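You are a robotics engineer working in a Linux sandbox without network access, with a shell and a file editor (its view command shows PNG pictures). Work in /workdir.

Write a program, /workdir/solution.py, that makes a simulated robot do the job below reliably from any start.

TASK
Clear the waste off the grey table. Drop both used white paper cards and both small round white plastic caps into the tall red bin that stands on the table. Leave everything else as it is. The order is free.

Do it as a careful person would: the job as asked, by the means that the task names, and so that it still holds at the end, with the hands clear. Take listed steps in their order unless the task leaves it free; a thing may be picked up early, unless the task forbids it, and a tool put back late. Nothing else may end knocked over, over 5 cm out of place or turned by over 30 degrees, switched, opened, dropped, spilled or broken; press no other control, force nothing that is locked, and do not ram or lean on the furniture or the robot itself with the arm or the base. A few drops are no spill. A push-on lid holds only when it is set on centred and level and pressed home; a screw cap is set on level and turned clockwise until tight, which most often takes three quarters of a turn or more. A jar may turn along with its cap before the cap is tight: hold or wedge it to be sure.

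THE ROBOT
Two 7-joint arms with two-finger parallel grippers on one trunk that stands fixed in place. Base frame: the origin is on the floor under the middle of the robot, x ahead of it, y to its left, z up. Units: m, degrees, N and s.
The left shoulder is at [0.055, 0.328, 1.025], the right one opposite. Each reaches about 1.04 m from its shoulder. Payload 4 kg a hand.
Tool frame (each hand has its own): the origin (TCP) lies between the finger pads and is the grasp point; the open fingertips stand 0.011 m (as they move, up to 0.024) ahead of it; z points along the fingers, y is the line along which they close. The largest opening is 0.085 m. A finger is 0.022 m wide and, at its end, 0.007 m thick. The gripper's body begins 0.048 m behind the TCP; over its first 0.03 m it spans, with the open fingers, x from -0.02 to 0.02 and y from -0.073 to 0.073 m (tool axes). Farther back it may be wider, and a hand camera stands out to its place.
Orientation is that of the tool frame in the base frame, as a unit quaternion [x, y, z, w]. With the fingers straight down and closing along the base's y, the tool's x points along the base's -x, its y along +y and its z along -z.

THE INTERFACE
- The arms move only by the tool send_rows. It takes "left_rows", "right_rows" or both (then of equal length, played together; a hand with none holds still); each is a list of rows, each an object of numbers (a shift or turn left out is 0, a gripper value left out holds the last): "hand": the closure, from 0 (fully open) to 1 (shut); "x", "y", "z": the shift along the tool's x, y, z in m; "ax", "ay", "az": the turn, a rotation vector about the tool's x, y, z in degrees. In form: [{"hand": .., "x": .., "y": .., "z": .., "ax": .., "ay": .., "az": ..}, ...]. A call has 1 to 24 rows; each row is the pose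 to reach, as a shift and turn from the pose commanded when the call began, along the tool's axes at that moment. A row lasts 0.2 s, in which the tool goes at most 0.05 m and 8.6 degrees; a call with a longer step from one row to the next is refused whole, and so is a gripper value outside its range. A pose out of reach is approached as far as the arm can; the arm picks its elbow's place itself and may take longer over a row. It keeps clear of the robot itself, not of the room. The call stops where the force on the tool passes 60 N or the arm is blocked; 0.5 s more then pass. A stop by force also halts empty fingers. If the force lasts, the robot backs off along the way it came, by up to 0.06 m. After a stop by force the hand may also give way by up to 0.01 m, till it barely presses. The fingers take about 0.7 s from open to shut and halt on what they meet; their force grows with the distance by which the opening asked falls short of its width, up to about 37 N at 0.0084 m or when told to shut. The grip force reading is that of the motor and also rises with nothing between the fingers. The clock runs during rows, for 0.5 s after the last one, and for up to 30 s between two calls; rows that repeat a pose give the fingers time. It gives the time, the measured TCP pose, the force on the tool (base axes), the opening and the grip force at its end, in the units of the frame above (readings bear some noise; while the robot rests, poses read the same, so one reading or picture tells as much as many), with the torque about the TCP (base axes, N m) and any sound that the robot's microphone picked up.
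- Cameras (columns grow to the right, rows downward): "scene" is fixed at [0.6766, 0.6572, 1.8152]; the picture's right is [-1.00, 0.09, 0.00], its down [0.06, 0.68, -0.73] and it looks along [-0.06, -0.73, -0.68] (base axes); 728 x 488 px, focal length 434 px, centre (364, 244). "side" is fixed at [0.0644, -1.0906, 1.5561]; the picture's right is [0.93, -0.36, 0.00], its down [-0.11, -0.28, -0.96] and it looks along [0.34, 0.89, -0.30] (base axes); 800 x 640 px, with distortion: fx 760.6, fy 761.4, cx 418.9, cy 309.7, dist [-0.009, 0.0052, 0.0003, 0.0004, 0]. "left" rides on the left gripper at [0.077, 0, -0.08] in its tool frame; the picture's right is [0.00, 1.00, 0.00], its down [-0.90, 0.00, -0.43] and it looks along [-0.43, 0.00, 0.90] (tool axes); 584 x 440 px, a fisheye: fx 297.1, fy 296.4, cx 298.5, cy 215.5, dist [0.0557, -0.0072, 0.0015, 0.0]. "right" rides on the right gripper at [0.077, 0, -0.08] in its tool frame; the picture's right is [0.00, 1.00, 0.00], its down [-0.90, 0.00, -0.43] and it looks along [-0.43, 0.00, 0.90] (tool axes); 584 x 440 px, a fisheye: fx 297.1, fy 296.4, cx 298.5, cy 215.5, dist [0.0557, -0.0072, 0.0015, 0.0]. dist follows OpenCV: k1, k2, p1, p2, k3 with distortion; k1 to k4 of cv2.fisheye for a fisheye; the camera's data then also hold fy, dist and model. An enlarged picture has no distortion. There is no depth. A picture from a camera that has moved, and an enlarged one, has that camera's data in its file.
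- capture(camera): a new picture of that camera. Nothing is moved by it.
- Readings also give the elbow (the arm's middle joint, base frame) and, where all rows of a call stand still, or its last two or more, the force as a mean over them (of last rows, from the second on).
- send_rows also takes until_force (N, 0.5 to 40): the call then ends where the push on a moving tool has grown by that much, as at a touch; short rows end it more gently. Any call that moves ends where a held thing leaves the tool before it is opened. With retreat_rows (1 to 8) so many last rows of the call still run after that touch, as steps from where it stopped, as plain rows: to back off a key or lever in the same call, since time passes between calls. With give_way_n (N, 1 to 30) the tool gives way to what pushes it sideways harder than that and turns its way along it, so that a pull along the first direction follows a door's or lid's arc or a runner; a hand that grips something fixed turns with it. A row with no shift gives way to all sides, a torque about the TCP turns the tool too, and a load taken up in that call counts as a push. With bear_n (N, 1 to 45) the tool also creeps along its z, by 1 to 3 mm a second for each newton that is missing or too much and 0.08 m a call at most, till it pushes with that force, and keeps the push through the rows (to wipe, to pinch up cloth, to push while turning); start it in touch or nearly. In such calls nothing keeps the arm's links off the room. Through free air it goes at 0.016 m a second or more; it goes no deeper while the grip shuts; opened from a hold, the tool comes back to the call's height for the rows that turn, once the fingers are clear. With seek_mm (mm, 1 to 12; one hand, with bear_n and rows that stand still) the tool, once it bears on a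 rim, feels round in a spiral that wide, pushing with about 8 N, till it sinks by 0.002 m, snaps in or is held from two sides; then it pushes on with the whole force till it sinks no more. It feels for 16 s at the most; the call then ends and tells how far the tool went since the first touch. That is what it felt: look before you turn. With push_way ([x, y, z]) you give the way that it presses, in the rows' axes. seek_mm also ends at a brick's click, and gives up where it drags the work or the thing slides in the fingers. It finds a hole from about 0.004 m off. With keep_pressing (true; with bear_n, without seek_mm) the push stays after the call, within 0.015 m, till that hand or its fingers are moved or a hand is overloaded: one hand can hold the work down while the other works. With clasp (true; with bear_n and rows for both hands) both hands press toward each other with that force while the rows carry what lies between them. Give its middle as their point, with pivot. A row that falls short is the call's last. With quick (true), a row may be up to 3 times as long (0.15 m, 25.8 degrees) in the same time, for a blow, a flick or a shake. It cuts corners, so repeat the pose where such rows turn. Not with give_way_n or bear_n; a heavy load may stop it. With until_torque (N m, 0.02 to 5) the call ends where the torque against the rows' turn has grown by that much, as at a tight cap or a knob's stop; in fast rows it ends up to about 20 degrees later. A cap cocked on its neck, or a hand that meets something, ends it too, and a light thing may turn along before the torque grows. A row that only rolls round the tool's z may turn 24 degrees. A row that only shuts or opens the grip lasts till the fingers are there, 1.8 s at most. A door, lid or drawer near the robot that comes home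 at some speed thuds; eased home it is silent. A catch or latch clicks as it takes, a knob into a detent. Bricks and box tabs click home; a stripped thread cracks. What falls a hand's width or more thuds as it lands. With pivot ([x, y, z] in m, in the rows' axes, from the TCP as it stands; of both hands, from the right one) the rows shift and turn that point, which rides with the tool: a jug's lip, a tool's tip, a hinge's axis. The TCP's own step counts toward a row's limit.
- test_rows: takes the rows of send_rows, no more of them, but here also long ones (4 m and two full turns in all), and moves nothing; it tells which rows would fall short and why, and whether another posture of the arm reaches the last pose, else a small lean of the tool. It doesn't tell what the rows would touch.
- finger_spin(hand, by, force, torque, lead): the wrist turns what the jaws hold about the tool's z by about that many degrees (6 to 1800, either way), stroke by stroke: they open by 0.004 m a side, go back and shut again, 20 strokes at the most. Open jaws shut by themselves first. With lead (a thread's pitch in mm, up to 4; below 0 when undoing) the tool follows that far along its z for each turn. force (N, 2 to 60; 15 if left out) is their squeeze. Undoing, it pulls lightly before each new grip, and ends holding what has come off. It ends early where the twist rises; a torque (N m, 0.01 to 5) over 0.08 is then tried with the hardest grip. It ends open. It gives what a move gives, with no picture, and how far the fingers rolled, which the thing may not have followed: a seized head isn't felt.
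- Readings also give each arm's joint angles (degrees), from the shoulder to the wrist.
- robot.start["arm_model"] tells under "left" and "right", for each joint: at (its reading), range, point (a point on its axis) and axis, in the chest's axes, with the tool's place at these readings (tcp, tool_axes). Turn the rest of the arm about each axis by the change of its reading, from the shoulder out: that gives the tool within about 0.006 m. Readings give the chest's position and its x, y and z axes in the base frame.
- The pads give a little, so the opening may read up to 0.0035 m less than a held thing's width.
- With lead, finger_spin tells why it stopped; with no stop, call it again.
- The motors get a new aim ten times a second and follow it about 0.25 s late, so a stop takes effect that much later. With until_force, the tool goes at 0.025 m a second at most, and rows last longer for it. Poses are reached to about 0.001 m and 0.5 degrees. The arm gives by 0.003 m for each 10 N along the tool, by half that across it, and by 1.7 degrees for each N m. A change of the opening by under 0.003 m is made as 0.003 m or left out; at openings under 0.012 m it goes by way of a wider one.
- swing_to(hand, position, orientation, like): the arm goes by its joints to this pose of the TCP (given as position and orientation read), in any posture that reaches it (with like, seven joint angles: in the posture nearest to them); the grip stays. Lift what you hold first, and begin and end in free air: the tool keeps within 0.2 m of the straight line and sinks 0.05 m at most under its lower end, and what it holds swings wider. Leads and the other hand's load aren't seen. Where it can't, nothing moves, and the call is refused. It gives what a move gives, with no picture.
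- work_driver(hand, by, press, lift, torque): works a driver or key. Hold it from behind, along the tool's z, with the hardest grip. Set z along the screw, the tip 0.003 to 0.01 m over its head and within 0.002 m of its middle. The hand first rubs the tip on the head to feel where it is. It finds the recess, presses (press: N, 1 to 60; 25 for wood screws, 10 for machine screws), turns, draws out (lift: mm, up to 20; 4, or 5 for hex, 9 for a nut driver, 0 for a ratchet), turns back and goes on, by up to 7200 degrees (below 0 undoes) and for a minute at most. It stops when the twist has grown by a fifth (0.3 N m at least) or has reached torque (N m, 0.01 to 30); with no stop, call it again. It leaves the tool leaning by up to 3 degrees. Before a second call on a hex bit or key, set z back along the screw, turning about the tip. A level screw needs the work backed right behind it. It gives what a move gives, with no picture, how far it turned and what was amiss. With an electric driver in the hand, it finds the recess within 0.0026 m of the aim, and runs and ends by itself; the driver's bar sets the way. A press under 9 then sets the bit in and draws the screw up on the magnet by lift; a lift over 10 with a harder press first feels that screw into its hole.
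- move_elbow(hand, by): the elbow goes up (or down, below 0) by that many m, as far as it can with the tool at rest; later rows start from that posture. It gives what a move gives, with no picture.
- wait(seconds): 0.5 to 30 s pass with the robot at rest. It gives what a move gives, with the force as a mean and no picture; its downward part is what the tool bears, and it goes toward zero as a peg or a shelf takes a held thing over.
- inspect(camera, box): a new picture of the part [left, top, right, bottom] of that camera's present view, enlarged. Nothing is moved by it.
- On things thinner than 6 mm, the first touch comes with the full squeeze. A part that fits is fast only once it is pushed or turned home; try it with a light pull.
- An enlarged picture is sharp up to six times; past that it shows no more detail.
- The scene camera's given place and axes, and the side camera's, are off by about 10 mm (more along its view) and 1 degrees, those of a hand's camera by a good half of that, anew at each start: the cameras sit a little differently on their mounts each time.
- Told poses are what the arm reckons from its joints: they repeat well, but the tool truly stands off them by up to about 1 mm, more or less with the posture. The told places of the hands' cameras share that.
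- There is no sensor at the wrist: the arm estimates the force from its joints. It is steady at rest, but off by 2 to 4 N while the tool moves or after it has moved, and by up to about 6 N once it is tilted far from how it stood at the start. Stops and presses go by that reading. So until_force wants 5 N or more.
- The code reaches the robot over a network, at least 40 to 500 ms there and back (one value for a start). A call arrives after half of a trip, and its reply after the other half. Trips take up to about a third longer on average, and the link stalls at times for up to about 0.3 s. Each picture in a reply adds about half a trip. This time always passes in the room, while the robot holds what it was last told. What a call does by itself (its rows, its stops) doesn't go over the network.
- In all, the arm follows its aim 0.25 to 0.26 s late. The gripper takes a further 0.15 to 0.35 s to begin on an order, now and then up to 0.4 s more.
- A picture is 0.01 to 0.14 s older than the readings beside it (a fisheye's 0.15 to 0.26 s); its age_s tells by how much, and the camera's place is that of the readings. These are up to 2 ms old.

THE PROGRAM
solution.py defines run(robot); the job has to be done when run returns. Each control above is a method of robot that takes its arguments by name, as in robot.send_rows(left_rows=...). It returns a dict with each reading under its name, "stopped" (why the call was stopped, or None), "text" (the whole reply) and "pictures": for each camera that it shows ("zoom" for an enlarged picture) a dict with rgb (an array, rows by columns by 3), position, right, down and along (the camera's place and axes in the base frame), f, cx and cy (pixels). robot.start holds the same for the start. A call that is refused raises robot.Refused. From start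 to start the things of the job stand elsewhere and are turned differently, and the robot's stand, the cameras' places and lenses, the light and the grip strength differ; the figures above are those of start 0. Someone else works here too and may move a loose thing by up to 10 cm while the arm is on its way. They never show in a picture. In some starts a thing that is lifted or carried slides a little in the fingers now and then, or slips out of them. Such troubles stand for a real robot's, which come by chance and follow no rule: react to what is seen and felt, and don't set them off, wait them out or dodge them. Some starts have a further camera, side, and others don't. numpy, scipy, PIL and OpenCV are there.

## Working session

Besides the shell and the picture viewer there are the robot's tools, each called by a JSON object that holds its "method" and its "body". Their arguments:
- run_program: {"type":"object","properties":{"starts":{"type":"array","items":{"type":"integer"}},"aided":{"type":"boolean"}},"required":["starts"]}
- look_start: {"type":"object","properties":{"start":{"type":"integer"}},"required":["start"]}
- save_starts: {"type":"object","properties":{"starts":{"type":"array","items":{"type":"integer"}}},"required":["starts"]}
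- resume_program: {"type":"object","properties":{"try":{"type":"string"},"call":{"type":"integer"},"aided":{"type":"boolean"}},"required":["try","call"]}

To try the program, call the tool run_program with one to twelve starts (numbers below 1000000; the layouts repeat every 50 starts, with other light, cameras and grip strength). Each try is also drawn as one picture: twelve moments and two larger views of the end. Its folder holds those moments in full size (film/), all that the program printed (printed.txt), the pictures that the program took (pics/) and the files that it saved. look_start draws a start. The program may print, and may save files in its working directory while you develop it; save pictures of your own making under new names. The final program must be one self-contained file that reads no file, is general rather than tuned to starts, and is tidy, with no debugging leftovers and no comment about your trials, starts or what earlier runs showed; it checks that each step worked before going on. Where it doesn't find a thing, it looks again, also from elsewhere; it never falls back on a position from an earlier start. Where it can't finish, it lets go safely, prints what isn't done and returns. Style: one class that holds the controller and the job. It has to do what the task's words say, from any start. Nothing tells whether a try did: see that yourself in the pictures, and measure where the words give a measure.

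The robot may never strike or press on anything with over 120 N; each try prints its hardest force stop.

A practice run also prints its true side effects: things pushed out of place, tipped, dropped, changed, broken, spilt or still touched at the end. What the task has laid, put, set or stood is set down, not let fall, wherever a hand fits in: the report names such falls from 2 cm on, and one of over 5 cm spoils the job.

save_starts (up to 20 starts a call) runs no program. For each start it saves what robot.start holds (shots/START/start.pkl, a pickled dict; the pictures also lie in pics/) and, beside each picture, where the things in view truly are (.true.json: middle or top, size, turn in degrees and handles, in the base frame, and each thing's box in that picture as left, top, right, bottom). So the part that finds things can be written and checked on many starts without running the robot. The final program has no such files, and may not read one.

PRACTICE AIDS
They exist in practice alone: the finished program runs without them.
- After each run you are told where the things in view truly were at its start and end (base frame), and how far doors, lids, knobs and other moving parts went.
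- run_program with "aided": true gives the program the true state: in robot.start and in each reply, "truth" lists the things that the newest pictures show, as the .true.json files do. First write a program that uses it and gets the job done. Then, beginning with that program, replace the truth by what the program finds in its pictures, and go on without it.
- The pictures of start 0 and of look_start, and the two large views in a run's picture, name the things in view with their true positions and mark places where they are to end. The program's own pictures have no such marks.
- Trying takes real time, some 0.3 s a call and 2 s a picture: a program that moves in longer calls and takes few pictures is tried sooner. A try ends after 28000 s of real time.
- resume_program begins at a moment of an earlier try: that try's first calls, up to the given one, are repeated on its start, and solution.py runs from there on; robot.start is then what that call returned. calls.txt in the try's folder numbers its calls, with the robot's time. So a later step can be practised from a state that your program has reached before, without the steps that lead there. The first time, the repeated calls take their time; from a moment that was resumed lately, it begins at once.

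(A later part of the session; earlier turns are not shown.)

View /workdir/viz/a.png

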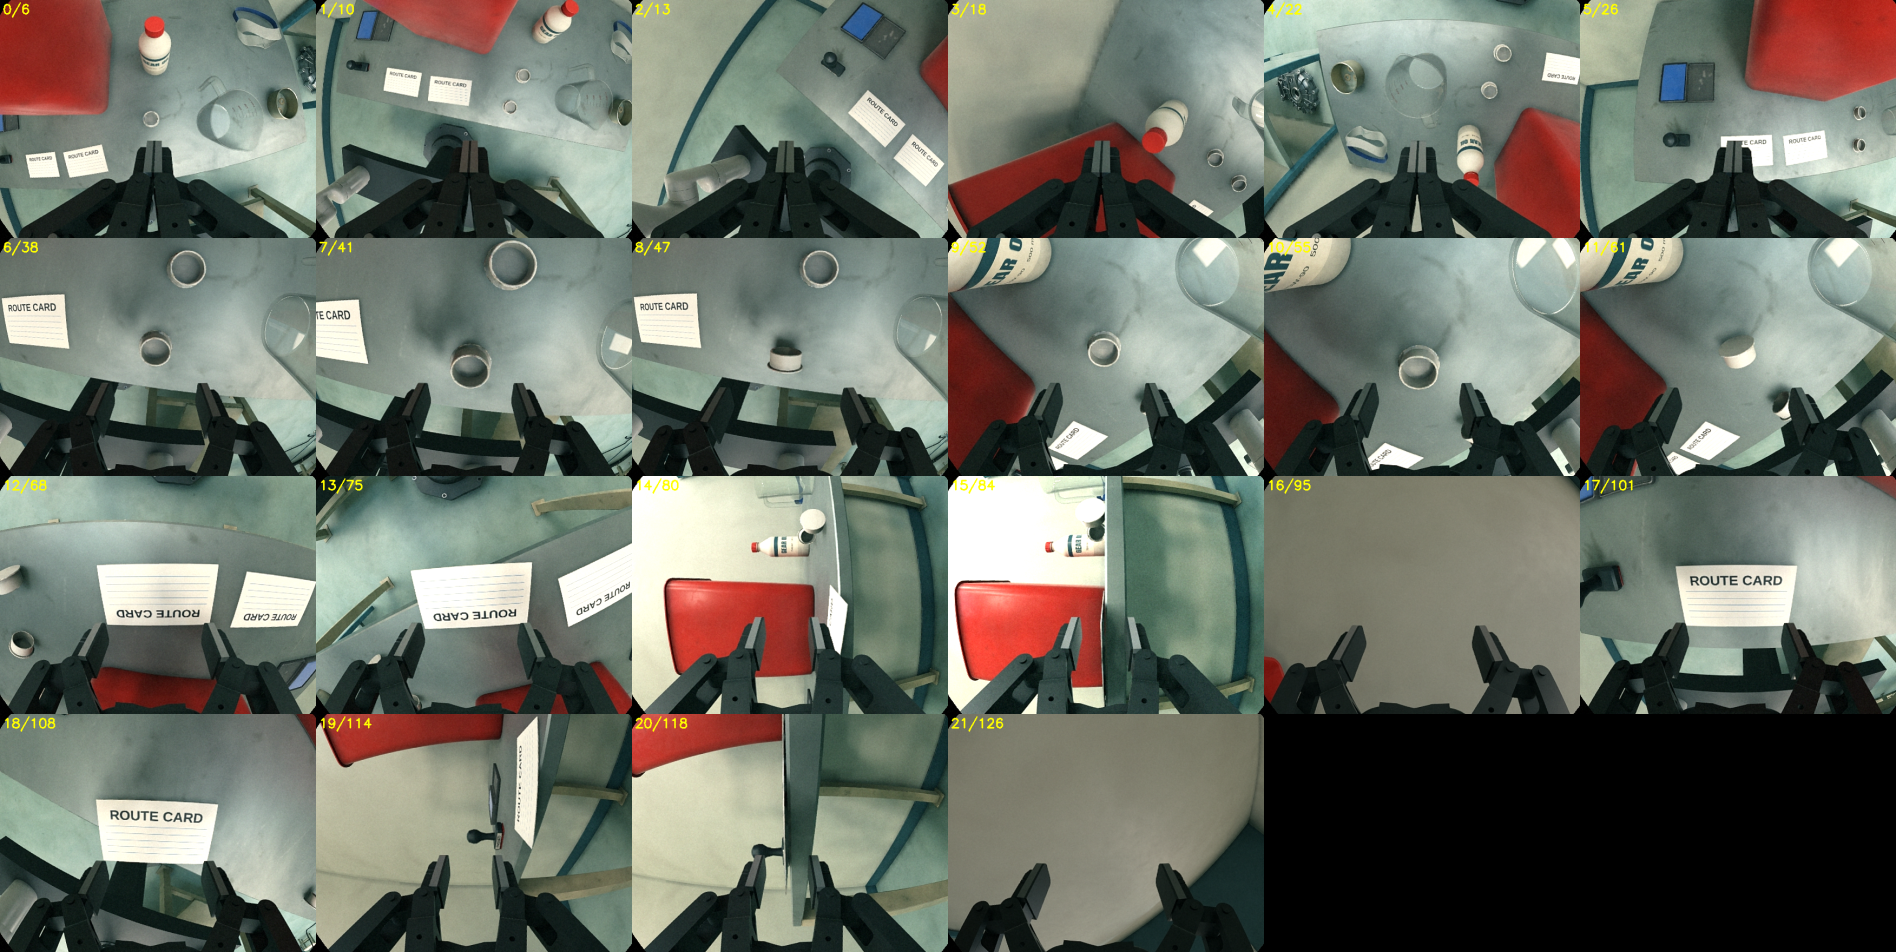

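```bash
cd /workdir && ls && wc -l parts/*.py && cat parts/a_geometry.py parts/b_kinematics.py parts/c_planning.py
```

```text
build.sh
dev_all.py
dev_b.py
dev_b2.py
dev_b3.py
dev_c0.py
dev_c1.py
dev_c2.py
dev_calls.py
dev_edit.py
dev_f.py
dev_f2.py
dev_f3.py
dev_g.py
dev_k0.py
dev_k1.py
dev_map.py
dev_montage.py
dev_o.py
dev_run.py
dev_util.py
dev_v.py
dev_wrap.py
dev_x.py
exp1.py
exp2.py
exp3.py
parts
pics
runs
shots
solution.py
start0
viz
  197 parts/a_geometry.py
  113 parts/b_kinematics.py
   78 parts/c_planning.py
  129 parts/d_motion.py
  209 parts/e_seeing.py
  161 parts/f_cards.py
  166 parts/g_things.py
  191 parts/h_survey.py
   66 parts/i_caps.py
  143 parts/j_cards.py
   52 parts/k_job.py
 1505 total
"""Clears two paper cards and two plastic caps off a table into the tall red bin on it.

The table is surveyed with the hand cameras and every move is planned against what was seen.
A cap is pinched from above.  A card is drawn part way over the table's edge and then taken by
its faces.  Each thing is looked at again before it is touched, and the table is surveyed until
nothing is left on it.
"""
import cv2
import numpy as np
from scipy import ndimage, optimize
from scipy.sparse import csgraph
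from scipy.spatial import cKDTree
from scipy.spatial.transform import Rotation

UP = np.array([0.0, 0.0, 1.0])

# Sizes of the things, in m.
CARD_HALF = np.array([0.0635, 0.038])
CARD_THICKNESS = 0.0015
TABLE_LENGTH, TABLE_DEPTH = 1.2, 0.6
CAP_RADIUS, CAP_RIM, CAP_HEIGHT = 0.022, 0.018, 0.02
BIN_HEIGHT, BIN_HALF_TOP, BIN_HALF_FOOT, BIN_CORNER = 0.42, 0.15, 0.122, 0.025
BOTTLE_RADIUS, BOTTLE_HEIGHT = 0.034, 0.191
JUG_RADIUS, JUG_FOOT, JUG_HEIGHT, JUG_HANDLE = 0.06, 0.048, 0.145, 0.09
# Outlines of the round things: heights, and the radius at each.
BOTTLE_SHAPE = ((0.0, 0.13, 0.168, BOTTLE_HEIGHT), (BOTTLE_RADIUS, BOTTLE_RADIUS, 0.018, 0.018))
JUG_SHAPE = ((0.0, JUG_HEIGHT), (JUG_FOOT, JUG_RADIUS))

# A card is pinched with the fingers this far open, their tips this far outside the table's edge.
PINCH_OPENING, EDGE_GAP = 0.035, 0.007

# Gaps kept while travelling: hand to table, fingers to table, arm to things, arm to robot.
TRAVEL_GAPS = np.array([0.04, 0.035, 0.04, 0.025])
JOINT_WEIGHTS = np.array([1.0, 1.0, 0.8, 0.8, 0.5, 0.5, 0.25])

# The arm as balls: link, centre in the frame of the link's joint (arm stretched upward, y toward
# the robot's outer side), radius.
ARM_BALLS = [
    (0, 0, -0.005, 0.05, 0.05), (0, 0, -0.025, 0.128, 0.052),
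    (1, 0, 0.025, 0.0, 0.052), (1, 0, 0.03, 0.06, 0.043), (1, 0, 0.022, 0.12, 0.045), (1, 0, 0.008, 0.18, 0.048),
    (2, 0, 0.0, 0.02, 0.048), (2, 0, 0.012, 0.08, 0.046), (2, 0, 0.02, 0.14, 0.043), (2, 0, 0.02, 0.21, 0.052),
    (3, 0, -0.025, 0.0, 0.052), (3, 0, -0.03, 0.06, 0.041), (3, 0, -0.022, 0.12, 0.039), (3, 0, -0.008, 0.18, 0.04),
    (4, 0, 0.0, 0.02, 0.04), (4, 0, 0.018, 0.06, 0.04), (4, 0, 0.028, 0.106, 0.042),
    (5, 0, -0.028, 0.0, 0.042), (5, 0, -0.018, 0.045, 0.04), (5, 0, 0.0, 0.085, 0.04),
]
# The hand without its fingers, in the tool frame: centre, radius.
HAND_BALLS = [
    (0, 0, -0.185, 0.041), (0, 0, -0.148, 0.041), (0, 0, -0.112, 0.041), (0, -0.014, -0.078, 0.028),
    (0, 0.014, -0.078, 0.028),
    (-0.04, 0, -0.135, 0.021), (-0.04, 0, -0.105, 0.021), (0.058, 0, -0.105, 0.016), (0.083, 0, -0.092, 0.021),
    (0.062, -0.03, -0.147, 0.022), (0.062, 0, -0.147, 0.024), (0.062, 0.03, -0.147, 0.022),
]


def unit(v):
    v = np.asarray(v, float)
    return v / np.linalg.norm(v, axis=-1, keepdims=True)


def wrap(angle, period=2 * np.pi):
    return (angle + period / 2) % period - period / 2


def heading(angle):
    """Level unit vectors for angles about the vertical."""
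    angle = np.asarray(angle, float)
    return np.stack([np.cos(angle), np.sin(angle), np.zeros_like(angle)], -1)


def turn_about(axis, angle):
    """Rotation matrices about a coordinate axis (0, 1 or 2), for an array of angles."""
    angle = np.asarray(angle, float)
    i, j = (axis + 1) % 3, (axis + 2) % 3
    m = np.zeros(angle.shape + (3, 3))
    m[..., axis, axis] = 1
    m[..., i, i] = m[..., j, j] = np.cos(angle)
    m[..., j, i] = np.sin(angle)
    m[..., i, j] = -m[..., j, i]
    return m


def tool_frame(z, x):
    """Tool axes, as columns, with the fingers along z and the camera's side as near x as can be."""
    z, x = np.broadcast_arrays(unit(z), np.asarray(x, float))
    y = unit(np.cross(z, x))
    return np.stack([np.cross(y, z), y, z], -1)


def product(*lists):
    """All combinations of the lists' values, one flat array for each list."""
    return [g.ravel() for g in np.meshgrid(*lists, indexing="ij")]


def finger_reach(opening):
    """How far the fingertips stand ahead of the TCP."""
    return 0.0246 - 0.0133 * (opening / 0.085) ** 3


def finger_balls(opening):
    tip, half = finger_reach(opening), opening / 2
    knuckle = 0.045 + 0.012 * opening / 0.085
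    balls = []
    for side in (-1, 1):
        for x in (-0.006, 0.006):
            balls += [(x, side * (half + 0.0035), tip - back, 0.0055) for back in (0.0055, 0.016)]
        balls += [(0, side * (half + 0.007), tip - 0.03, 0.013), (0, side * (half + 0.014), tip - 0.048, 0.018),
                  (0, side * (half + 0.014 + knuckle) / 2, -0.052, 0.02), (0, side * knuckle, -0.078, 0.02)]
    return balls


def box_distance(points, low, high):
    d = np.maximum(np.asarray(low) - points, points - np.asarray(high))
    return np.linalg.norm(np.maximum(d, 0), axis=-1) + np.minimum(d.max(-1), 0)


def segment_distance(points, a, b):
    a, b = np.asarray(a, float), np.asarray(b, float)
    share = np.clip((points - a) @ (b - a) / max((b - a) @ (b - a), 1e-12), 0, 1)
    return np.linalg.norm(points - a - share[..., None] * (b - a), axis=-1)


def unblocked(directions, centres, radii):
    """Which sight lines from the origin miss all the balls, other than those right at the origin."""
    span = np.linalg.norm(centres, axis=1)
    apart = span > 0.05
    return (directions @ unit(centres[apart]).T < np.sqrt(np.maximum(1 - (radii / span)[apart] ** 2, 0))).all(-1)


def card_border(long_count, short_count):
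    """Points along a card's four sides, in its own frame, and the sides' outward directions."""
    points, normals = [], []
    for axis, count in ((1, long_count), (0, short_count)):
        for sign in (1, -1):
            normal = sign * np.eye(3)[axis]
            for share in (np.arange(count) + 0.5) / count * 1.8 - 0.9:
                points.append(normal * CARD_HALF[axis] + np.eye(3)[1 - axis] * share * CARD_HALF[1 - axis])
                normals.append(normal)
    return np.array(points), np.array(normals)


def project(picture, points):
    """Pixels (column, row) of base-frame points, and whether they fall inside the picture."""
    d = np.asarray(points, float) - picture["position"]
    x, y, z = d @ picture["right"], d @ picture["down"], d @ picture["along"]
    k = picture.get("dist")
    if picture.get("model") == "fisheye":
        r = np.maximum(np.hypot(x, y), 1e-9)
        t = np.arctan2(r, z)
        t2 = t * t
        scale = t * (1 + t2 * (k[0] + t2 * (k[1] + t2 * (k[2] + t2 * k[3])))) / r
        x, y, ahead = x * scale, y * scale, t < 1.02
    else:
        ahead = z > 0.02
        x, y = x / np.maximum(z, 0.02), y / np.maximum(z, 0.02)
        if k is not None:
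            r2 = np.minimum(x * x + y * y, 2.0)
            scale = 1 + r2 * (k[0] + r2 * (k[1] + r2 * k[4]))
            x, y = (x * scale + 2 * k[2] * x * y + k[3] * (r2 + 2 * x * x),
                    y * scale + 2 * k[3] * x * y + k[2] * (r2 + 2 * y * y))
    u, v = picture["cx"] + picture["f"] * x, picture["cy"] + picture.get("fy", picture["f"]) * y
    rows, columns = picture["rgb"].shape[:2]
    return np.stack([u, v], -1), ahead & (u >= 1) & (u <= columns - 2) & (v >= 1) & (v <= rows - 2)


def rays(picture, pixels):
    """Unit directions in the base frame through pixels (column, row)."""
    pixels = np.asarray(pixels, float)
    x = (pixels[..., 0] - picture["cx"]) / picture["f"]
    y = (pixels[..., 1] - picture["cy"]) / picture.get("fy", picture["f"])
    k, z = picture.get("dist"), np.ones_like(x)
    if picture.get("model") == "fisheye":
        r = np.maximum(np.hypot(x, y), 1e-9)
        t = r
        for _ in range(6):
            t2 = t * t
            t = r / (1 + t2 * (k[0] + t2 * (k[1] + t2 * (k[2] + t2 * k[3]))))
        x, y, z = x * np.sin(t) / r, y * np.sin(t) / r, np.cos(t)
    elif k is not None:
        r2 = x * x + y * y
        scale = 1 + r2 * (k[0] + r2 * (k[1] + r2 * k[4]))
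        x, y = x / scale, y / scale
    return unit(x[..., None] * picture["right"] + y[..., None] * picture["down"] + z[..., None] * picture["along"])


def on_level(picture, pixels, height):
    """Where the rays through pixels meet the level plane at that height."""
    d = rays(picture, pixels)
    return picture["position"] + d * ((height - picture["position"][2]) / np.minimum(d[..., 2], -1e-3))[..., None]


def sample(image, pixels):
    """Bilinear samples of an image at an array of pixels (column, row)."""
    flat = np.asarray(pixels, np.float32).reshape(-1, 2)
    padded = np.pad(flat, ((0, -len(flat) % 512), (0, 0))).reshape(-1, 512, 2)
    values = cv2.remap(image, padded, None, cv2.INTER_LINEAR, borderMode=cv2.BORDER_REPLICATE)
    return values.reshape((-1,) + image.shape[2:])[:len(flat)].reshape(np.shape(pixels)[:-1] + image.shape[2:])


class TableClearer:
    """The controller and the job."""

    def __init__(self, robot):
        self.robot = robot
        self.reading = dict(robot.start)
        self.random = np.random.default_rng(0)
        self.views = []
        self.mounts = {"left": np.zeros(6), "right": np.zeros(6)}
        self.aim_doubt = {"left": 0.015, "right": 0.015}
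        self.height_doubt = 0.03
        self.surveyed = self.felt = False
        self.bin = self.table = None
        self.tall_things, self.fixed_points, self.low_things = [], np.zeros((0, 3)), None
        self.things = []
        self.loads = {"left": [], "right": []}
        self.binned = {"cap": 0, "card": 0}
        self.arms = {hand: self.arm_model(hand) for hand in ("left", "right")}

    # ------------------------------------------------------------------ kinematics

    def arm_model(self, hand):
        """The arm's chain with all joints at zero, when it stands stretched upward."""
        told = self.robot.start["arm_model"][hand]
        points, axes = np.array(told["point"] + [told["tcp"]]), unit(told["axis"])
        tool = np.array(told["tool_axes"]).T
        for i, angle in enumerate(np.radians(told["at"])):
            back = Rotation.from_rotvec(-angle * axes[i]).as_matrix()
            points[i + 1:] = (points[i + 1:] - points[i]) @ back.T + points[i]
            axes[i + 1:], tool = axes[i + 1:] @ back.T, back @ tool
        points += self.robot.start["chest position"]
        balls = np.array(ARM_BALLS)
        balls[:, 2] *= np.sign(points[0, 1])
        return {"points": points, "steps": np.diff(points, axis=0), "signs": np.sign(axes.sum(1)),
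                "tool": Rotation.from_matrix(tool).as_matrix(), "range": np.radians(told["range"]), "balls": balls}

    def chain(self, hand, q):
        """Axes and origins of the seven joints' frames and of the tool, for rows of joint angles."""
        arm = self.arms[hand]
        q = np.atleast_2d(q) * arm["signs"]
        axes, origins = np.empty((len(q), 8, 3, 3)), np.empty((len(q), 8, 3))
        frame, origins[:, 0] = np.eye(3), arm["points"][0]
        for i in range(7):
            axes[:, i] = frame = frame @ turn_about(1 if i % 2 else 2, q[:, i])
            origins[:, i + 1] = origins[:, i] + frame @ arm["steps"][i]
        axes[:, 7] = frame @ arm["tool"]
        return axes, origins

    def converge(self, hand, q, position, frame, rounds=4):
        """The least change of the joint angles that brings the tool to the poses, and whether it got there."""
        arm, q = self.arms[hand], np.array(np.atleast_2d(q))
        for done in range(rounds + 1):
            axes, origins = self.chain(hand, q)
            twist = 0.5 * np.cross(axes[:, 7], frame, axis=-2).sum(-1)
            error = np.concatenate([position - origins[:, 7], twist], 1)
            if done == rounds:
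                break
            spin = np.stack([axes[:, i, :, 1 if i % 2 else 2] for i in range(7)], 1) * arm["signs"][:, None]
            jacobian = np.concatenate([np.cross(spin, origins[:, 7:] - origins[:, :7]), spin], 2)
            normal = jacobian.transpose(0, 2, 1) @ jacobian + 1e-5 * np.eye(6)
            q += np.clip((jacobian @ np.linalg.solve(normal, error[..., None]))[..., 0], -0.3, 0.3)
        return q, np.abs(error).max(1) < 1e-3

    def limit_room(self, hand, q):
        limits = self.arms[hand]["range"]
        return np.minimum(q - limits[:, 0], limits[:, 1] - q).min(-1)

    def postures(self, hand, positions, frames, swivels=16):
        """Joint angles that reach the poses, for elbow places all round, and the pose that each one reaches."""
        arm = self.arms[hand]
        positions, frames = np.broadcast_arrays(np.reshape(positions, (-1, 3, 1)), np.reshape(frames, (-1, 3, 3)))
        positions, heights = positions[..., 0], arm["points"][:, 2]
        upper, fore = heights[3] - heights[1], heights[5] - heights[3]
        span = positions - (heights[7] - heights[5]) * frames[:, :, 2] - [*arm["points"][0, :2], heights[1]]
        bend = ((span ** 2).sum(1) - upper ** 2 - fore ** 2) / (2 * upper * fore)
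        index, swivel, shoulder_way, wrist_way = product(
            np.flatnonzero((bend > -0.8) & (bend < 0.95)), np.arange(swivels) * 2 * np.pi / swivels, (1, -1), (1, -1))
        span, elbow = span[index], np.arccos(bend[index])
        lean = np.arctan2(fore * np.sin(elbow), upper + fore * np.cos(elbow))
        upper_axes = (turn_about(2, np.arctan2(span[:, 1], span[:, 0]))
                      @ turn_about(1, np.arctan2(np.hypot(span[:, 0], span[:, 1]), span[:, 2]))
                      @ turn_about(2, swivel) @ turn_about(1, -lean))
        wrist = (upper_axes @ turn_about(1, elbow)).transpose(0, 2, 1) @ frames[index] @ arm["tool"].T

        def three_angles(m, way):
            return [np.arctan2(way * m[:, 1, 2], way * m[:, 0, 2]), way * np.arccos(np.clip(m[:, 2, 2], -1, 1)),
                    np.arctan2(way * m[:, 2, 1], -way * m[:, 2, 0])]

        q = np.stack(three_angles(upper_axes, shoulder_way) + [elbow] + three_angles(wrist, wrist_way), 1)
        q *= arm["signs"]
        keep = self.limit_room(hand, q) > 0.04
        q, index = q[keep], index[keep]
        q, there = self.converge(hand, q, positions[index], frames[index], 3)
        keep = there & (self.limit_room(hand, q) > 0.07)
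        return q[keep], index[keep]

    def balls(self, hand, q, opening):
        """Centres of the balls that stand for the arm, for rows of joint angles, and their radii and links."""
        axes, origins = self.chain(hand, q)
        on_tool = np.array(HAND_BALLS + finger_balls(opening) + self.loads[hand])
        balls = np.vstack([self.arms[hand]["balls"], np.column_stack([np.full(len(on_tool), 7), on_tool])])
        links = balls[:, 0].astype(int)
        centres = np.concatenate([origins[:, [i]] + balls[links == i, 1:4] @ axes[:, i].transpose(0, 2, 1)
                                  for i in np.unique(links)], 1)
        return centres, balls[:, 4], links

    def joints(self, hand):
        return np.radians(self.reading[hand + "_joint angles"])

    def pose(self, hand):
        return (np.array(self.reading[hand + "_position"]),
                Rotation.from_quat(self.reading[hand + "_orientation"]).as_matrix())

    # ------------------------------------------------------------------ clearance

    def on_table(self, points):
        """Points in the table's frame: inward from its front edge, leftward along it, up from its top."""
        return (points - self.table["origin"]) @ self.table["axes"]

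    def from_table(self, points):
        return np.asarray(points, float) @ self.table["axes"].T + self.table["origin"]

    def bin_distance(self, points):
        """Distance to the bin, which counts as solid except for the upper part of its hollow."""
        p = (points - self.bin["foot"]) @ turn_about(2, self.bin["yaw"])
        z = p[..., 2]
        half = BIN_HALF_FOOT + (BIN_HALF_TOP - BIN_HALF_FOOT) * np.clip(z / BIN_HEIGHT, 0, 1)
        a, b = np.abs(p[..., 0]) - half + BIN_CORNER, np.abs(p[..., 1]) - half + BIN_CORNER
        side = np.hypot(np.maximum(a, 0), np.maximum(b, 0)) + np.minimum(np.maximum(a, b), 0) - BIN_CORNER
        wall = np.hypot(np.maximum(np.maximum(side, -side - 0.015), 0), np.maximum(z - BIN_HEIGHT, 0))
        return np.where(side < 0, np.minimum(wall, np.maximum(z - 0.6 * BIN_HEIGHT, 0)), wall)

    def table_distance(self, points):
        p = self.on_table(points)
        right, left = self.table["ends"]
        slab = box_distance(p, (0, right, -0.03), (TABLE_DEPTH, left, 0))
        legs = np.maximum(np.hypot(p[..., 0] - 0.05, np.minimum(p[..., 1] - right, left - p[..., 1]) - 0.05) - 0.04,
                          p[..., 2] + 0.03)
        return np.minimum(slab, legs)

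    def thing_distance(self, points):
        """Distance to the bin, to what else stands on the table, and to the room behind and beside it."""
        p = self.on_table(points)
        right, left = self.table["ends"]
        gap = np.minimum(TABLE_DEPTH - p[..., 0], self.bin_distance(points) - (0.0 if self.surveyed else 0.03))
        gap = np.minimum(gap, np.hypot(np.maximum(p[..., 1] - right, 0), np.maximum(-p[..., 0] - 0.05, 0)))
        gap = np.minimum(gap, left + 0.3 - p[..., 1])
        if not self.surveyed:
            gap = np.minimum(gap, box_distance(p, (0.03, right, 0), (TABLE_DEPTH, left, BOTTLE_HEIGHT)))
        for centre, heights, radii in self.tall_things:
            side = np.hypot(points[..., 0] - centre[0], points[..., 1] - centre[1]) - np.interp(p[..., 2], heights, radii)
            gap = np.minimum(gap, np.hypot(np.maximum(side, 0), np.maximum(p[..., 2] - heights[-1], 0)))
        if self.low_things is not None:
            low = p[..., 2] < 0.24
            gap[low] = np.minimum(gap[low], self.low_things.query(points[low], distance_upper_bound=0.1)[0] - 0.005)
        return gap

    def robot_clearance(self, hand, centres, radii, links):
        """Least gap between the arm and the robot's stand, its other arm and its own upper part."""
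        far, outer = links >= 2, links >= 4
        c, r = centres[:, far], radii[far]
        gap = np.minimum(box_distance(c, (-0.11, -0.48, 0.0), (0.165, 0.48, 0.74)), c[..., 0] + 0.3)
        gap = np.minimum(gap, segment_distance(c, (-0.035, 0, 0.74), (-0.035, 0, 1.6)) - 0.03)
        gap = np.minimum(gap, box_distance(c, (-0.08, -0.1, 1.52), (0.09, 0.1, 1.68)))
        for arm in self.arms.values():
            gap = np.minimum(gap, segment_distance(c, [*arm["points"][0, :2], 0.74], arm["points"][0]) - 0.05)
        gap = (gap - r).min(1)

        def pairs(a, ra, b, rb):
            squares = (a ** 2).sum(-1)[..., None] + (b ** 2).sum(-1)[:, None] - 2 * a @ b.transpose(0, 2, 1)
            return (np.sqrt(np.maximum(squares, 0)) - ra[:, None] - rb).min((1, 2))

        other = "left" if hand == "right" else "right"
        others, other_radii, _ = self.balls(other, self.joints(other), self.reading[other + "_opening"])
        big, other_big = radii > 0.017, other_radii > 0.017
        near = pairs(centres[:, far & big], radii[far & big], others[:, other_big], other_radii[other_big])
        own = pairs(centres[:, outer & big], radii[outer & big], centres[:, links <= 2], radii[links <= 2])
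        return np.minimum(gap, np.minimum(near - 0.025, own))

    def clearances(self, hand, q, opening):
        """For rows of joint angles, the least gaps: hand to table, fingers to table, to things, to the robot."""
        q, out = np.atleast_2d(q), []
        for part in np.array_split(q, len(q) // 1000 + 1):
            centres, radii, links = self.balls(hand, part, opening)
            far, fingers = links >= 2, radii < 0.015
            table = self.table_distance(centres) - radii
            out.append(np.stack([table[:, far & ~fingers].min(1), table[:, fingers].min(1),
                                 (self.thing_distance(centres[:, far]) - radii[far]).min(1),
                                 self.robot_clearance(hand, centres, radii, links)], 1))
        return np.concatenate(out)
```

```bash
cd /workdir && cat parts/d_motion.py parts/h_survey.py
```

```text
    # ------------------------------------------------------------------ planning

    def rank(self, hand, positions, frames, opening, need, cost, swivels=12):
        """Ways to follow the candidate tool paths (candidate, pose), best first, as (cost, candidate, joints).

        The joints are those at the path's first pose; the search starts at its last, the tightest.
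        """
        wrist = positions[:, -1] - frames[:, -1, :, 2] * np.ptp(self.arms[hand]["points"][5:, 2])
        near = np.flatnonzero(np.linalg.norm(wrist - self.arms[hand]["points"][1], axis=1)
                              < np.ptp(self.arms[hand]["points"][1:6, 2]))
        balls = np.array(HAND_BALLS + finger_balls(opening) + self.loads[hand])
        gaps = self.thing_distance(positions[near, :, None] + balls[:, :3] @ np.swapaxes(frames[near], -1, -2))
        gaps = (gaps - balls[:, 3]).min((1, 2))
        near = near[np.argsort(cost[near] + 60 * np.maximum(0.035 - gaps, 0) + 1e3 * (gaps < need[2]))]
        near = near[:min((gaps >= need[2]).sum(), 500)]
        if not len(near):
            return []
        q, index = self.postures(hand, positions[near, -1], frames[near, -1], swivels)
        index = near[index]
        least, room = np.full((len(q), 4), 1.0), np.full(len(q), np.pi)
        for step in range(positions.shape[1] - 1, -1, -1):
            if not len(q):
                return []
            moved, there = self.converge(hand, q, positions[index, step], frames[index, step], 3)
            there &= np.abs(moved - q).max(1) < 0.6
            least = np.minimum(least, self.clearances(hand, moved, opening))
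            room = np.minimum(room, np.minimum(self.limit_room(hand, moved), moved[:, 3] - 0.25))
            keep = there & (least >= need).all(1) & (room > 0.07)
            q, index, least, room = moved[keep], index[keep], least[keep], room[keep]
        total = (cost[index] + 60 * np.maximum(0.035 - least[:, 2], 0) + 20 * np.maximum(0.05 - least[:, 3], 0)
                 + 30 * np.maximum(0.025 - least[:, 0], 0) + 3 * np.maximum(0.3 - room, 0)
                 + 0.12 * np.linalg.norm((q - self.joints(hand)) * JOINT_WEIGHTS, axis=1))
        return [(total[i], index[i], q[i]) for i in np.argsort(total)]

    def route(self, hand, goal, opening, risk=None):
        """Joint waypoints from the present posture to the goal that keep clear of everything, or None."""
        ends = np.array([self.joints(hand), goal])
        at_ends = self.clearances(hand, ends, opening) - 0.003

        def clear(q):
            away = np.linalg.norm((q[:, None] - ends) * JOINT_WEIGHTS, axis=2)
            need = np.minimum(TRAVEL_GAPS, (at_ends + 0.04 * np.maximum(away - 0.1, 0)[..., None]).min(1))
            return (self.clearances(hand, q, opening) >= need).all(1)

        def edge_cost(a, b):
            length = np.linalg.norm((a - b) * JOINT_WEIGHTS)
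            q = np.linspace(a, b, int(length / 0.025) + 3)
            if not clear(q[::6]).all() or not clear(q).all():
                return np.inf
            return 0.15 + length * (1 + (risk(q).mean() if risk else 0))

        if edge_cost(*ends) < 0.2 + 1.2 * np.linalg.norm((ends[0] - ends[1]) * JOINT_WEIGHTS):
            return [goal]
        limits = self.arms[hand]["range"]
        for count, spread in ((150, 0.5), (300, 0.9), (500, 1.4)):
            share = np.clip(self.random.uniform(-0.25, 1.25, (count * 12, 1)), 0, 1)
            q = ends[0] + share * (ends[1] - ends[0])
            q += self.random.normal(size=q.shape) * self.random.uniform(0.1, spread, share.shape)
            q = np.clip(q, limits[:, 0] + 0.1, limits[:, 1] - 0.1)
            q = q[clear(q)]
            danger = risk(q) if risk else np.zeros(len(q))
            pick = np.argsort(danger + self.random.uniform(0, 1, len(q)))[:count]
            nodes, danger = np.vstack([ends, q[pick]]), np.concatenate([[0, 0], danger[pick]])
            length = np.linalg.norm((nodes[:, None] - nodes) * JOINT_WEIGHTS, axis=2)
            costs = 0.15 + length * (1 + 0.25 * (danger[:, None] + danger))
            checked = np.zeros(costs.shape, bool)
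            for _ in range(count):
                reach, before = csgraph.dijkstra(costs, indices=0, return_predecessors=True)
                if not np.isfinite(reach[1]):
                    break
                path = [1]
                while path[0]:
                    path.insert(0, before[path[0]])
                fresh = [(a, b) for a, b in zip(path, path[1:]) if not checked[a, b]]
                if not fresh:
                    return list(nodes[path[1:]])
                for a, b in fresh:
                    costs[a, b] = costs[b, a] = edge_cost(nodes[a], nodes[b])
                    checked[a, b] = checked[b, a] = True
        return None

    # ------------------------------------------------------------------ moving

    def call(self, control, **arguments):
        reply = getattr(self.robot, control)(**arguments)
        self.reading.update(reply)
        return reply

    def swing(self, hand, goal):
        """Moves along the straight joint-space line, in pieces short enough for the robot to take as they are."""
        start = self.joints(hand)
        tcp = self.chain(hand, np.linspace(start, goal, 21))[1][:, 7]
        bows = segment_distance(tcp, tcp[0], tcp[-1]).max() > 0.08
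        if bows or tcp[:, 2].min() < min(tcp[0, 2], tcp[-1, 2]) - 0.025 or np.abs(goal - start).max() > 1.6:
            return self.swing(hand, (start + goal) / 2) and self.swing(hand, goal)
        axes, origins = self.chain(hand, goal)
        try:
            reply = self.call("swing_to", hand=hand, position=origins[0, 7].tolist(), like=np.degrees(goal).tolist(),
                              orientation=Rotation.from_matrix(axes[0, 7]).as_quat().tolist())
        except self.robot.Refused:
            return False
        return not reply["stopped"] and np.abs(self.joints(hand) - goal).max() < 0.2

    def travel(self, hand, goal, risk=None):
        path = self.route(hand, goal, self.reading[hand + "_opening"], risk)
        return path is not None and all(self.swing(hand, q) for q in path)

    def approach(self, hand, ways, risk=None):
        """Travels to the start of the best of the ranked ways that has a route; gives its candidate, or None."""
        for _, candidate, q in ways[:3] + ways[3:100:12]:
            path = self.route(hand, q, self.reading[hand + "_opening"], risk)
            if path is not None:
                return candidate if all(self.swing(hand, waypoint) for waypoint in path) else None
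        return None

    def glide(self, hand, position, frame=None, speed=0.1, pause=0, **options):
        """Moves the tool in a straight line; gives the reason of a stop, or None."""
        here, axes = self.pose(hand)
        shift = (np.asarray(position) - here) @ axes
        turn = np.zeros(3) if frame is None else Rotation.from_matrix(axes.T @ frame).as_rotvec(degrees=True)
        count = int(min(max(np.linalg.norm(shift) / (0.2 * speed), np.linalg.norm(turn) / 6), 22 - pause)) + 1
        shares = [0.0] * pause + list(np.arange(1, count + 1) / count) + [1.0]
        rows = [dict(zip(("x", "y", "z", "ax", "ay", "az"), map(float, s * np.append(shift, turn)))) for s in shares]
        return self.call("send_rows", **{hand + "_rows": rows}, **options)["stopped"]

    def set_opening(self, hand, opening):
        rows = [{"hand": float(np.clip(1 - opening / 0.085, 0, 1))}] * 2
        return self.call("send_rows", **{hand + "_rows": rows})[hand + "_opening"]

    # ------------------------------------------------------------------ surveying

    def look(self, hand):
        self.call("wait", seconds=0.5)
        view = self.add_view(hand, self.call("capture", camera=hand)["pictures"][hand])
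        if self.surveyed:
            self.find_waste(view)
            self.note(view)
        return view

    def find_waste(self, view):
        """Lists the cards and caps that a view shows; while the table's height is in doubt, tries other heights."""
        cards = self.find_cards(view)
        for height in (-0.03, -0.06, 0.03):
            if self.height_doubt > 0.01 and not any(card["share"] > 0.7 for card in cards):
                cards = self.find_cards(view, height)
        view["seen"], view["level"] = cards + self.find_caps(view), self.table["origin"][2]

    def note(self, view):
        """Brings the list of the waste on the table up to date with a view."""
        fresh = [seen for seen in view["seen"] if -0.01 < self.on_table(seen["at"])[0] < TABLE_DEPTH - 0.02
                 and self.past_tall_things(view["position"], seen["at"][None], -0.01)[0]]
        for thing in self.things:
            same = [s for s in fresh if s["kind"] == thing["kind"] and np.linalg.norm(s["at"] - thing["at"]) < 0.025]
            if same:
                fresh = [s for s in fresh if s is not same[0]]
                if same[0]["pixel"] / same[0]["share"] ** 2 < 1.3 * thing["pixel"] / thing["share"] ** 2:
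                    thing.update(same[0])
                thing["belief"] = min(thing["belief"] + same[0]["share"], 2)
            else:
                ring = thing["at"] + (0.03 if thing["kind"] == "cap" else 0.06) * heading(np.arange(8) * np.pi / 4)
                if (self.look_at(view, "white", ring)[1] & self.past_tall_things(view["position"], ring)).all():
                    thing["belief"] -= np.clip((0.7 - np.linalg.norm(view["position"] - thing["at"])) / 0.4, 0, 1)
        things = [t for t in self.things if t["belief"] > 0] + [dict(s, belief=s["share"]) for s in fresh]
        self.things = [t for t in things if t["belief"] >= 0.7
                       or not any(o["belief"] > t["belief"] and self.waste_distance(o, t["at"]) < 0.015 for o in things)]

    def waste(self):
        """The cards and caps that have been seen well enough to count on."""
        return [thing for thing in self.things if thing["belief"] >= 0.7]

    def past_tall_things(self, eyes, points, margin=0.005):
        """Which sight lines from the eyes to the points pass the bottle and the jug by."""
        line = eyes - points
        clear = np.ones(line.shape[:-1], bool)
        for centre, heights, radii in self.tall_things:
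            for height in np.linspace(0.1, 0.9, 5) * heights[-1]:
                passing = points + line * (centre[2] + height - points[..., 2:]) / line[..., 2:]
                clear &= np.linalg.norm((passing - centre)[..., :2], axis=-1) > np.interp(height, heights, radii) + margin
        return clear

    def camera_on_tool(self, hand):
        """A hand's camera as a picture's data in the tool's frame."""
        view = next(v for v in self.views if v["camera"] == hand)
        position, axes = view["tool"]
        return dict(view, position=(view["position"] - position) @ axes,
                    **{k: view[k] @ axes for k in ("right", "down", "along")})

    def sight(self, hand, positions, frames, points):
        """How well a hand's camera, with the fingers shut, sees the points from each tool pose: 0 to 1."""
        camera, fingers = self.camera_on_tool(hand), np.array(HAND_BALLS + finger_balls(0.0))
        local = (points - positions[:, None]) @ frames
        eyes = (positions + frames @ camera["position"])[:, None]
        directions = unit(local - camera["position"])
        seen = project(camera, local)[1] & (directions @ camera["along"] > np.cos(0.9)) & self.past_bin(eyes, points)
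        seen &= unblocked(directions, fingers[:, :3] - camera["position"], fingers[:, 3] + 0.006)
        seen &= self.past_tall_things(eyes, points)
        line = eyes - points
        span = np.linalg.norm(line, axis=-1)
        return seen * np.clip((0.85 - span ** 2 / np.maximum(line[..., 2], 0.01)) / 0.35, 0, 1)

    def viewpoints(self, hand, count=2500):
        """Postures from which the hand's camera looks down on the table, with their tool poses."""
        right, left = self.table["ends"]
        draw = self.random.uniform
        eyes = self.from_table(draw((-0.12, right + 0.1, 0.3), (0.45, left - 0.05, 0.5), (count, 3)))
        lean, way = draw(0, 0.75, (count, 1)), heading(draw(-np.pi, np.pi, count))
        frames = tool_frame(way * np.sin(lean) - UP * np.cos(lean), heading(draw(-np.pi, np.pi, count)))
        positions = eyes - frames @ self.camera_on_tool(hand)["position"]
        q, index = self.postures(hand, positions, frames, 8)
        order = np.argsort(np.linalg.norm((q - self.joints(hand)) * JOINT_WEIGHTS, axis=1))
        order = order[self.limit_room(hand, q[order]) > 0.15]
        order = order[np.unique(index[order], return_index=True)[1]]
        order = order[(self.clearances(hand, q[order], 0.0) > TRAVEL_GAPS + [0, 0, 0.02, 0.02]).all(1)][:500]
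        return q[order], positions[index[order]], frames[index[order]]

    def next_view(self, hand, points, weights, earlier, least_gain):
        """Goes where the camera adds most to the earlier views of the points, and looks; None if nowhere does."""
        q, positions, frames = self.viewpoints(hand)
        if not len(q):
            return None
        gain = self.sight(hand, positions, frames, points) * weights
        for view in (v for v in earlier if v["tool"] is not None):
            had = self.sight(view["camera"], view["tool"][0][None], view["tool"][1][None], points)
            had *= self.look_at(view, "white", points)[1]
            alike = 0.5 + 0.5 * frames[:, :, 0] @ view["tool"][1][:, 0]
            gain *= 1 - had * (0.45 + 0.35 * alike[:, None])
        gain = gain.sum(1) / weights.sum()
        worth = gain / (1 + 0.2 * np.linalg.norm((q - self.joints(hand)) * JOINT_WEIGHTS, axis=1))
        for i in np.argsort(-worth)[:6]:
            if gain[i] > least_gain and self.travel(hand, q[i]):
                print("   view gain", gain[i].round(3), self.on_table(positions[i]).round(2))
                return self.look(hand)
        return None

    def update_room(self):
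        """Refits the cameras' mounts, the table and the bin to all the views so far, and lists the waste anew."""
        close = [v for v in self.views if v["tool"] is not None]
        for view in close:
            if abs(view.get("level", 0.0) - self.table["origin"][2]) > 0.006:
                self.find_waste(view)
        cards = [seen for view in close for seen in view["seen"] if seen["kind"] == "card" and seen["share"] > 0.7]
        if cards:
            self.calibrate(cards)
        height = self.table["origin"][2] if cards or self.felt else None
        fit, _ = self.fit_bin(self.views, [[*self.bin["foot"], self.bin["yaw"]]], height)
        self.bin = {"foot": np.array([*fit[:2], height or fit[2]]), "yaw": fit[3]}
        self.fit_table(self.views, self.bin["foot"][2])
        self.refine_edge(close)
        self.things = []
        for view in close:
            for seen in view["seen"]:
                if seen["kind"] == "card":
                    self.place_card(seen)
                else:
                    seen["at"] = on_level(view, seen["middle"], self.bin["foot"][2] + CAP_HEIGHT) - CAP_HEIGHT * UP
            self.note(view)

    def first_look(self):
        for camera, picture in self.robot.start["pictures"].items():
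            self.add_view(camera, picture)
        fit, share = self.find_bin(self.views)
        self.bin = {"foot": fit[:3], "yaw": fit[3]}
        self.fit_table(self.views, fit[2])
        self.update_room()

    def open_places(self, around, near, far):
        """Places on the table, with weights that fall off with their distance from a point."""
        points = self.table_grid(0.03).reshape(-1, 3)
        points = points[self.bin_distance(points + 0.01 * UP) > 0.01]
        return points, np.clip((far - np.linalg.norm((points - around)[:, :2], axis=1)) / (far - near), 0.02, 1)

    def survey(self, hand):
        """Looks the table over, most closely round the bin and the waste, and maps what stands on it."""
        self.set_opening(hand, 0.0)
        for count in range(14):
            points, weights = self.open_places(self.bin["foot"] - 0.1 * self.table["axes"][:, 0], 0.35, 0.65)
            for thing in self.things:
                weights *= 1 + 2 * (np.linalg.norm(points - thing["at"], axis=1) < 0.07)
            points, weights = np.vstack([points, points[::3] + 0.16 * UP]), np.append(weights, weights[::3])
            if not self.next_view(hand, points, weights, self.views, 0.004):
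                break
            self.update_room()
            if count >= 5 and self.map_obstacles():
                break
        self.map_obstacles()
        self.surveyed = True

    def feel_table(self, hand):
        """Touches a bare spot of the table with the shut fingers, to learn its height."""
        spots = self.table_grid(0.04)[2:8].reshape(-1, 3)
        spots = spots[self.thing_distance(spots + 0.02 * UP) > 0.06]
        for thing in self.things:
            spots = spots[self.waste_distance(thing, spots) > 0.04]
        spots = spots[np.argsort(np.linalg.norm(spots - self.bin["foot"], axis=1))[:20]]
        index, turn = product(np.arange(len(spots)), np.radians(np.arange(0, 360, 60)))
        path = spots[index][:, None] + UP * (finger_reach(0.0) + np.array([[0.08], [0.0]]))
        frames = np.repeat(tool_frame(-UP, heading(turn))[:, None], 2, 1)
        chosen = self.approach(hand, self.rank(hand, path, frames, 0.0, [0.02, -0.005, 0.03, 0.02], 0.0 * turn))
        if chosen is None:
            return
        hover, spot = path[chosen]
        slack = 0.008 + min(3 * self.height_doubt, 0.05)
        self.glide(hand, spot + slack * UP)
        stopped = self.glide(hand, spot - slack * UP, speed=0.01, until_force=5)
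        height = self.pose(hand)[0][2] - finger_reach(0.0)
        self.glide(hand, hover)
        if stopped and abs(height - self.table["origin"][2]) < slack - 0.002:
            self.table["origin"][2], self.height_doubt, self.felt = height, 0.0005, True
            self.update_room()
            self.map_obstacles()

    def rest(self, hand):
        """Draws an arm back beside the robot, out of the other one's way."""
        side = np.sign(self.arms[hand]["points"][0, 1])
        x, y, z, turn = product((0.05, 0.15), (0.55, 0.65), (1.15, 1.25), np.radians([0, 90, 180, 270]))
        positions, frames = np.column_stack([x, side * y, z]), tool_frame(-UP, heading(turn))
        ways = self.rank(hand, positions[:, None], frames[:, None], self.reading[hand + "_opening"],
                         TRAVEL_GAPS, np.zeros(len(x)))
        return any(self.travel(hand, q) for _, _, q in ways[:4])
```

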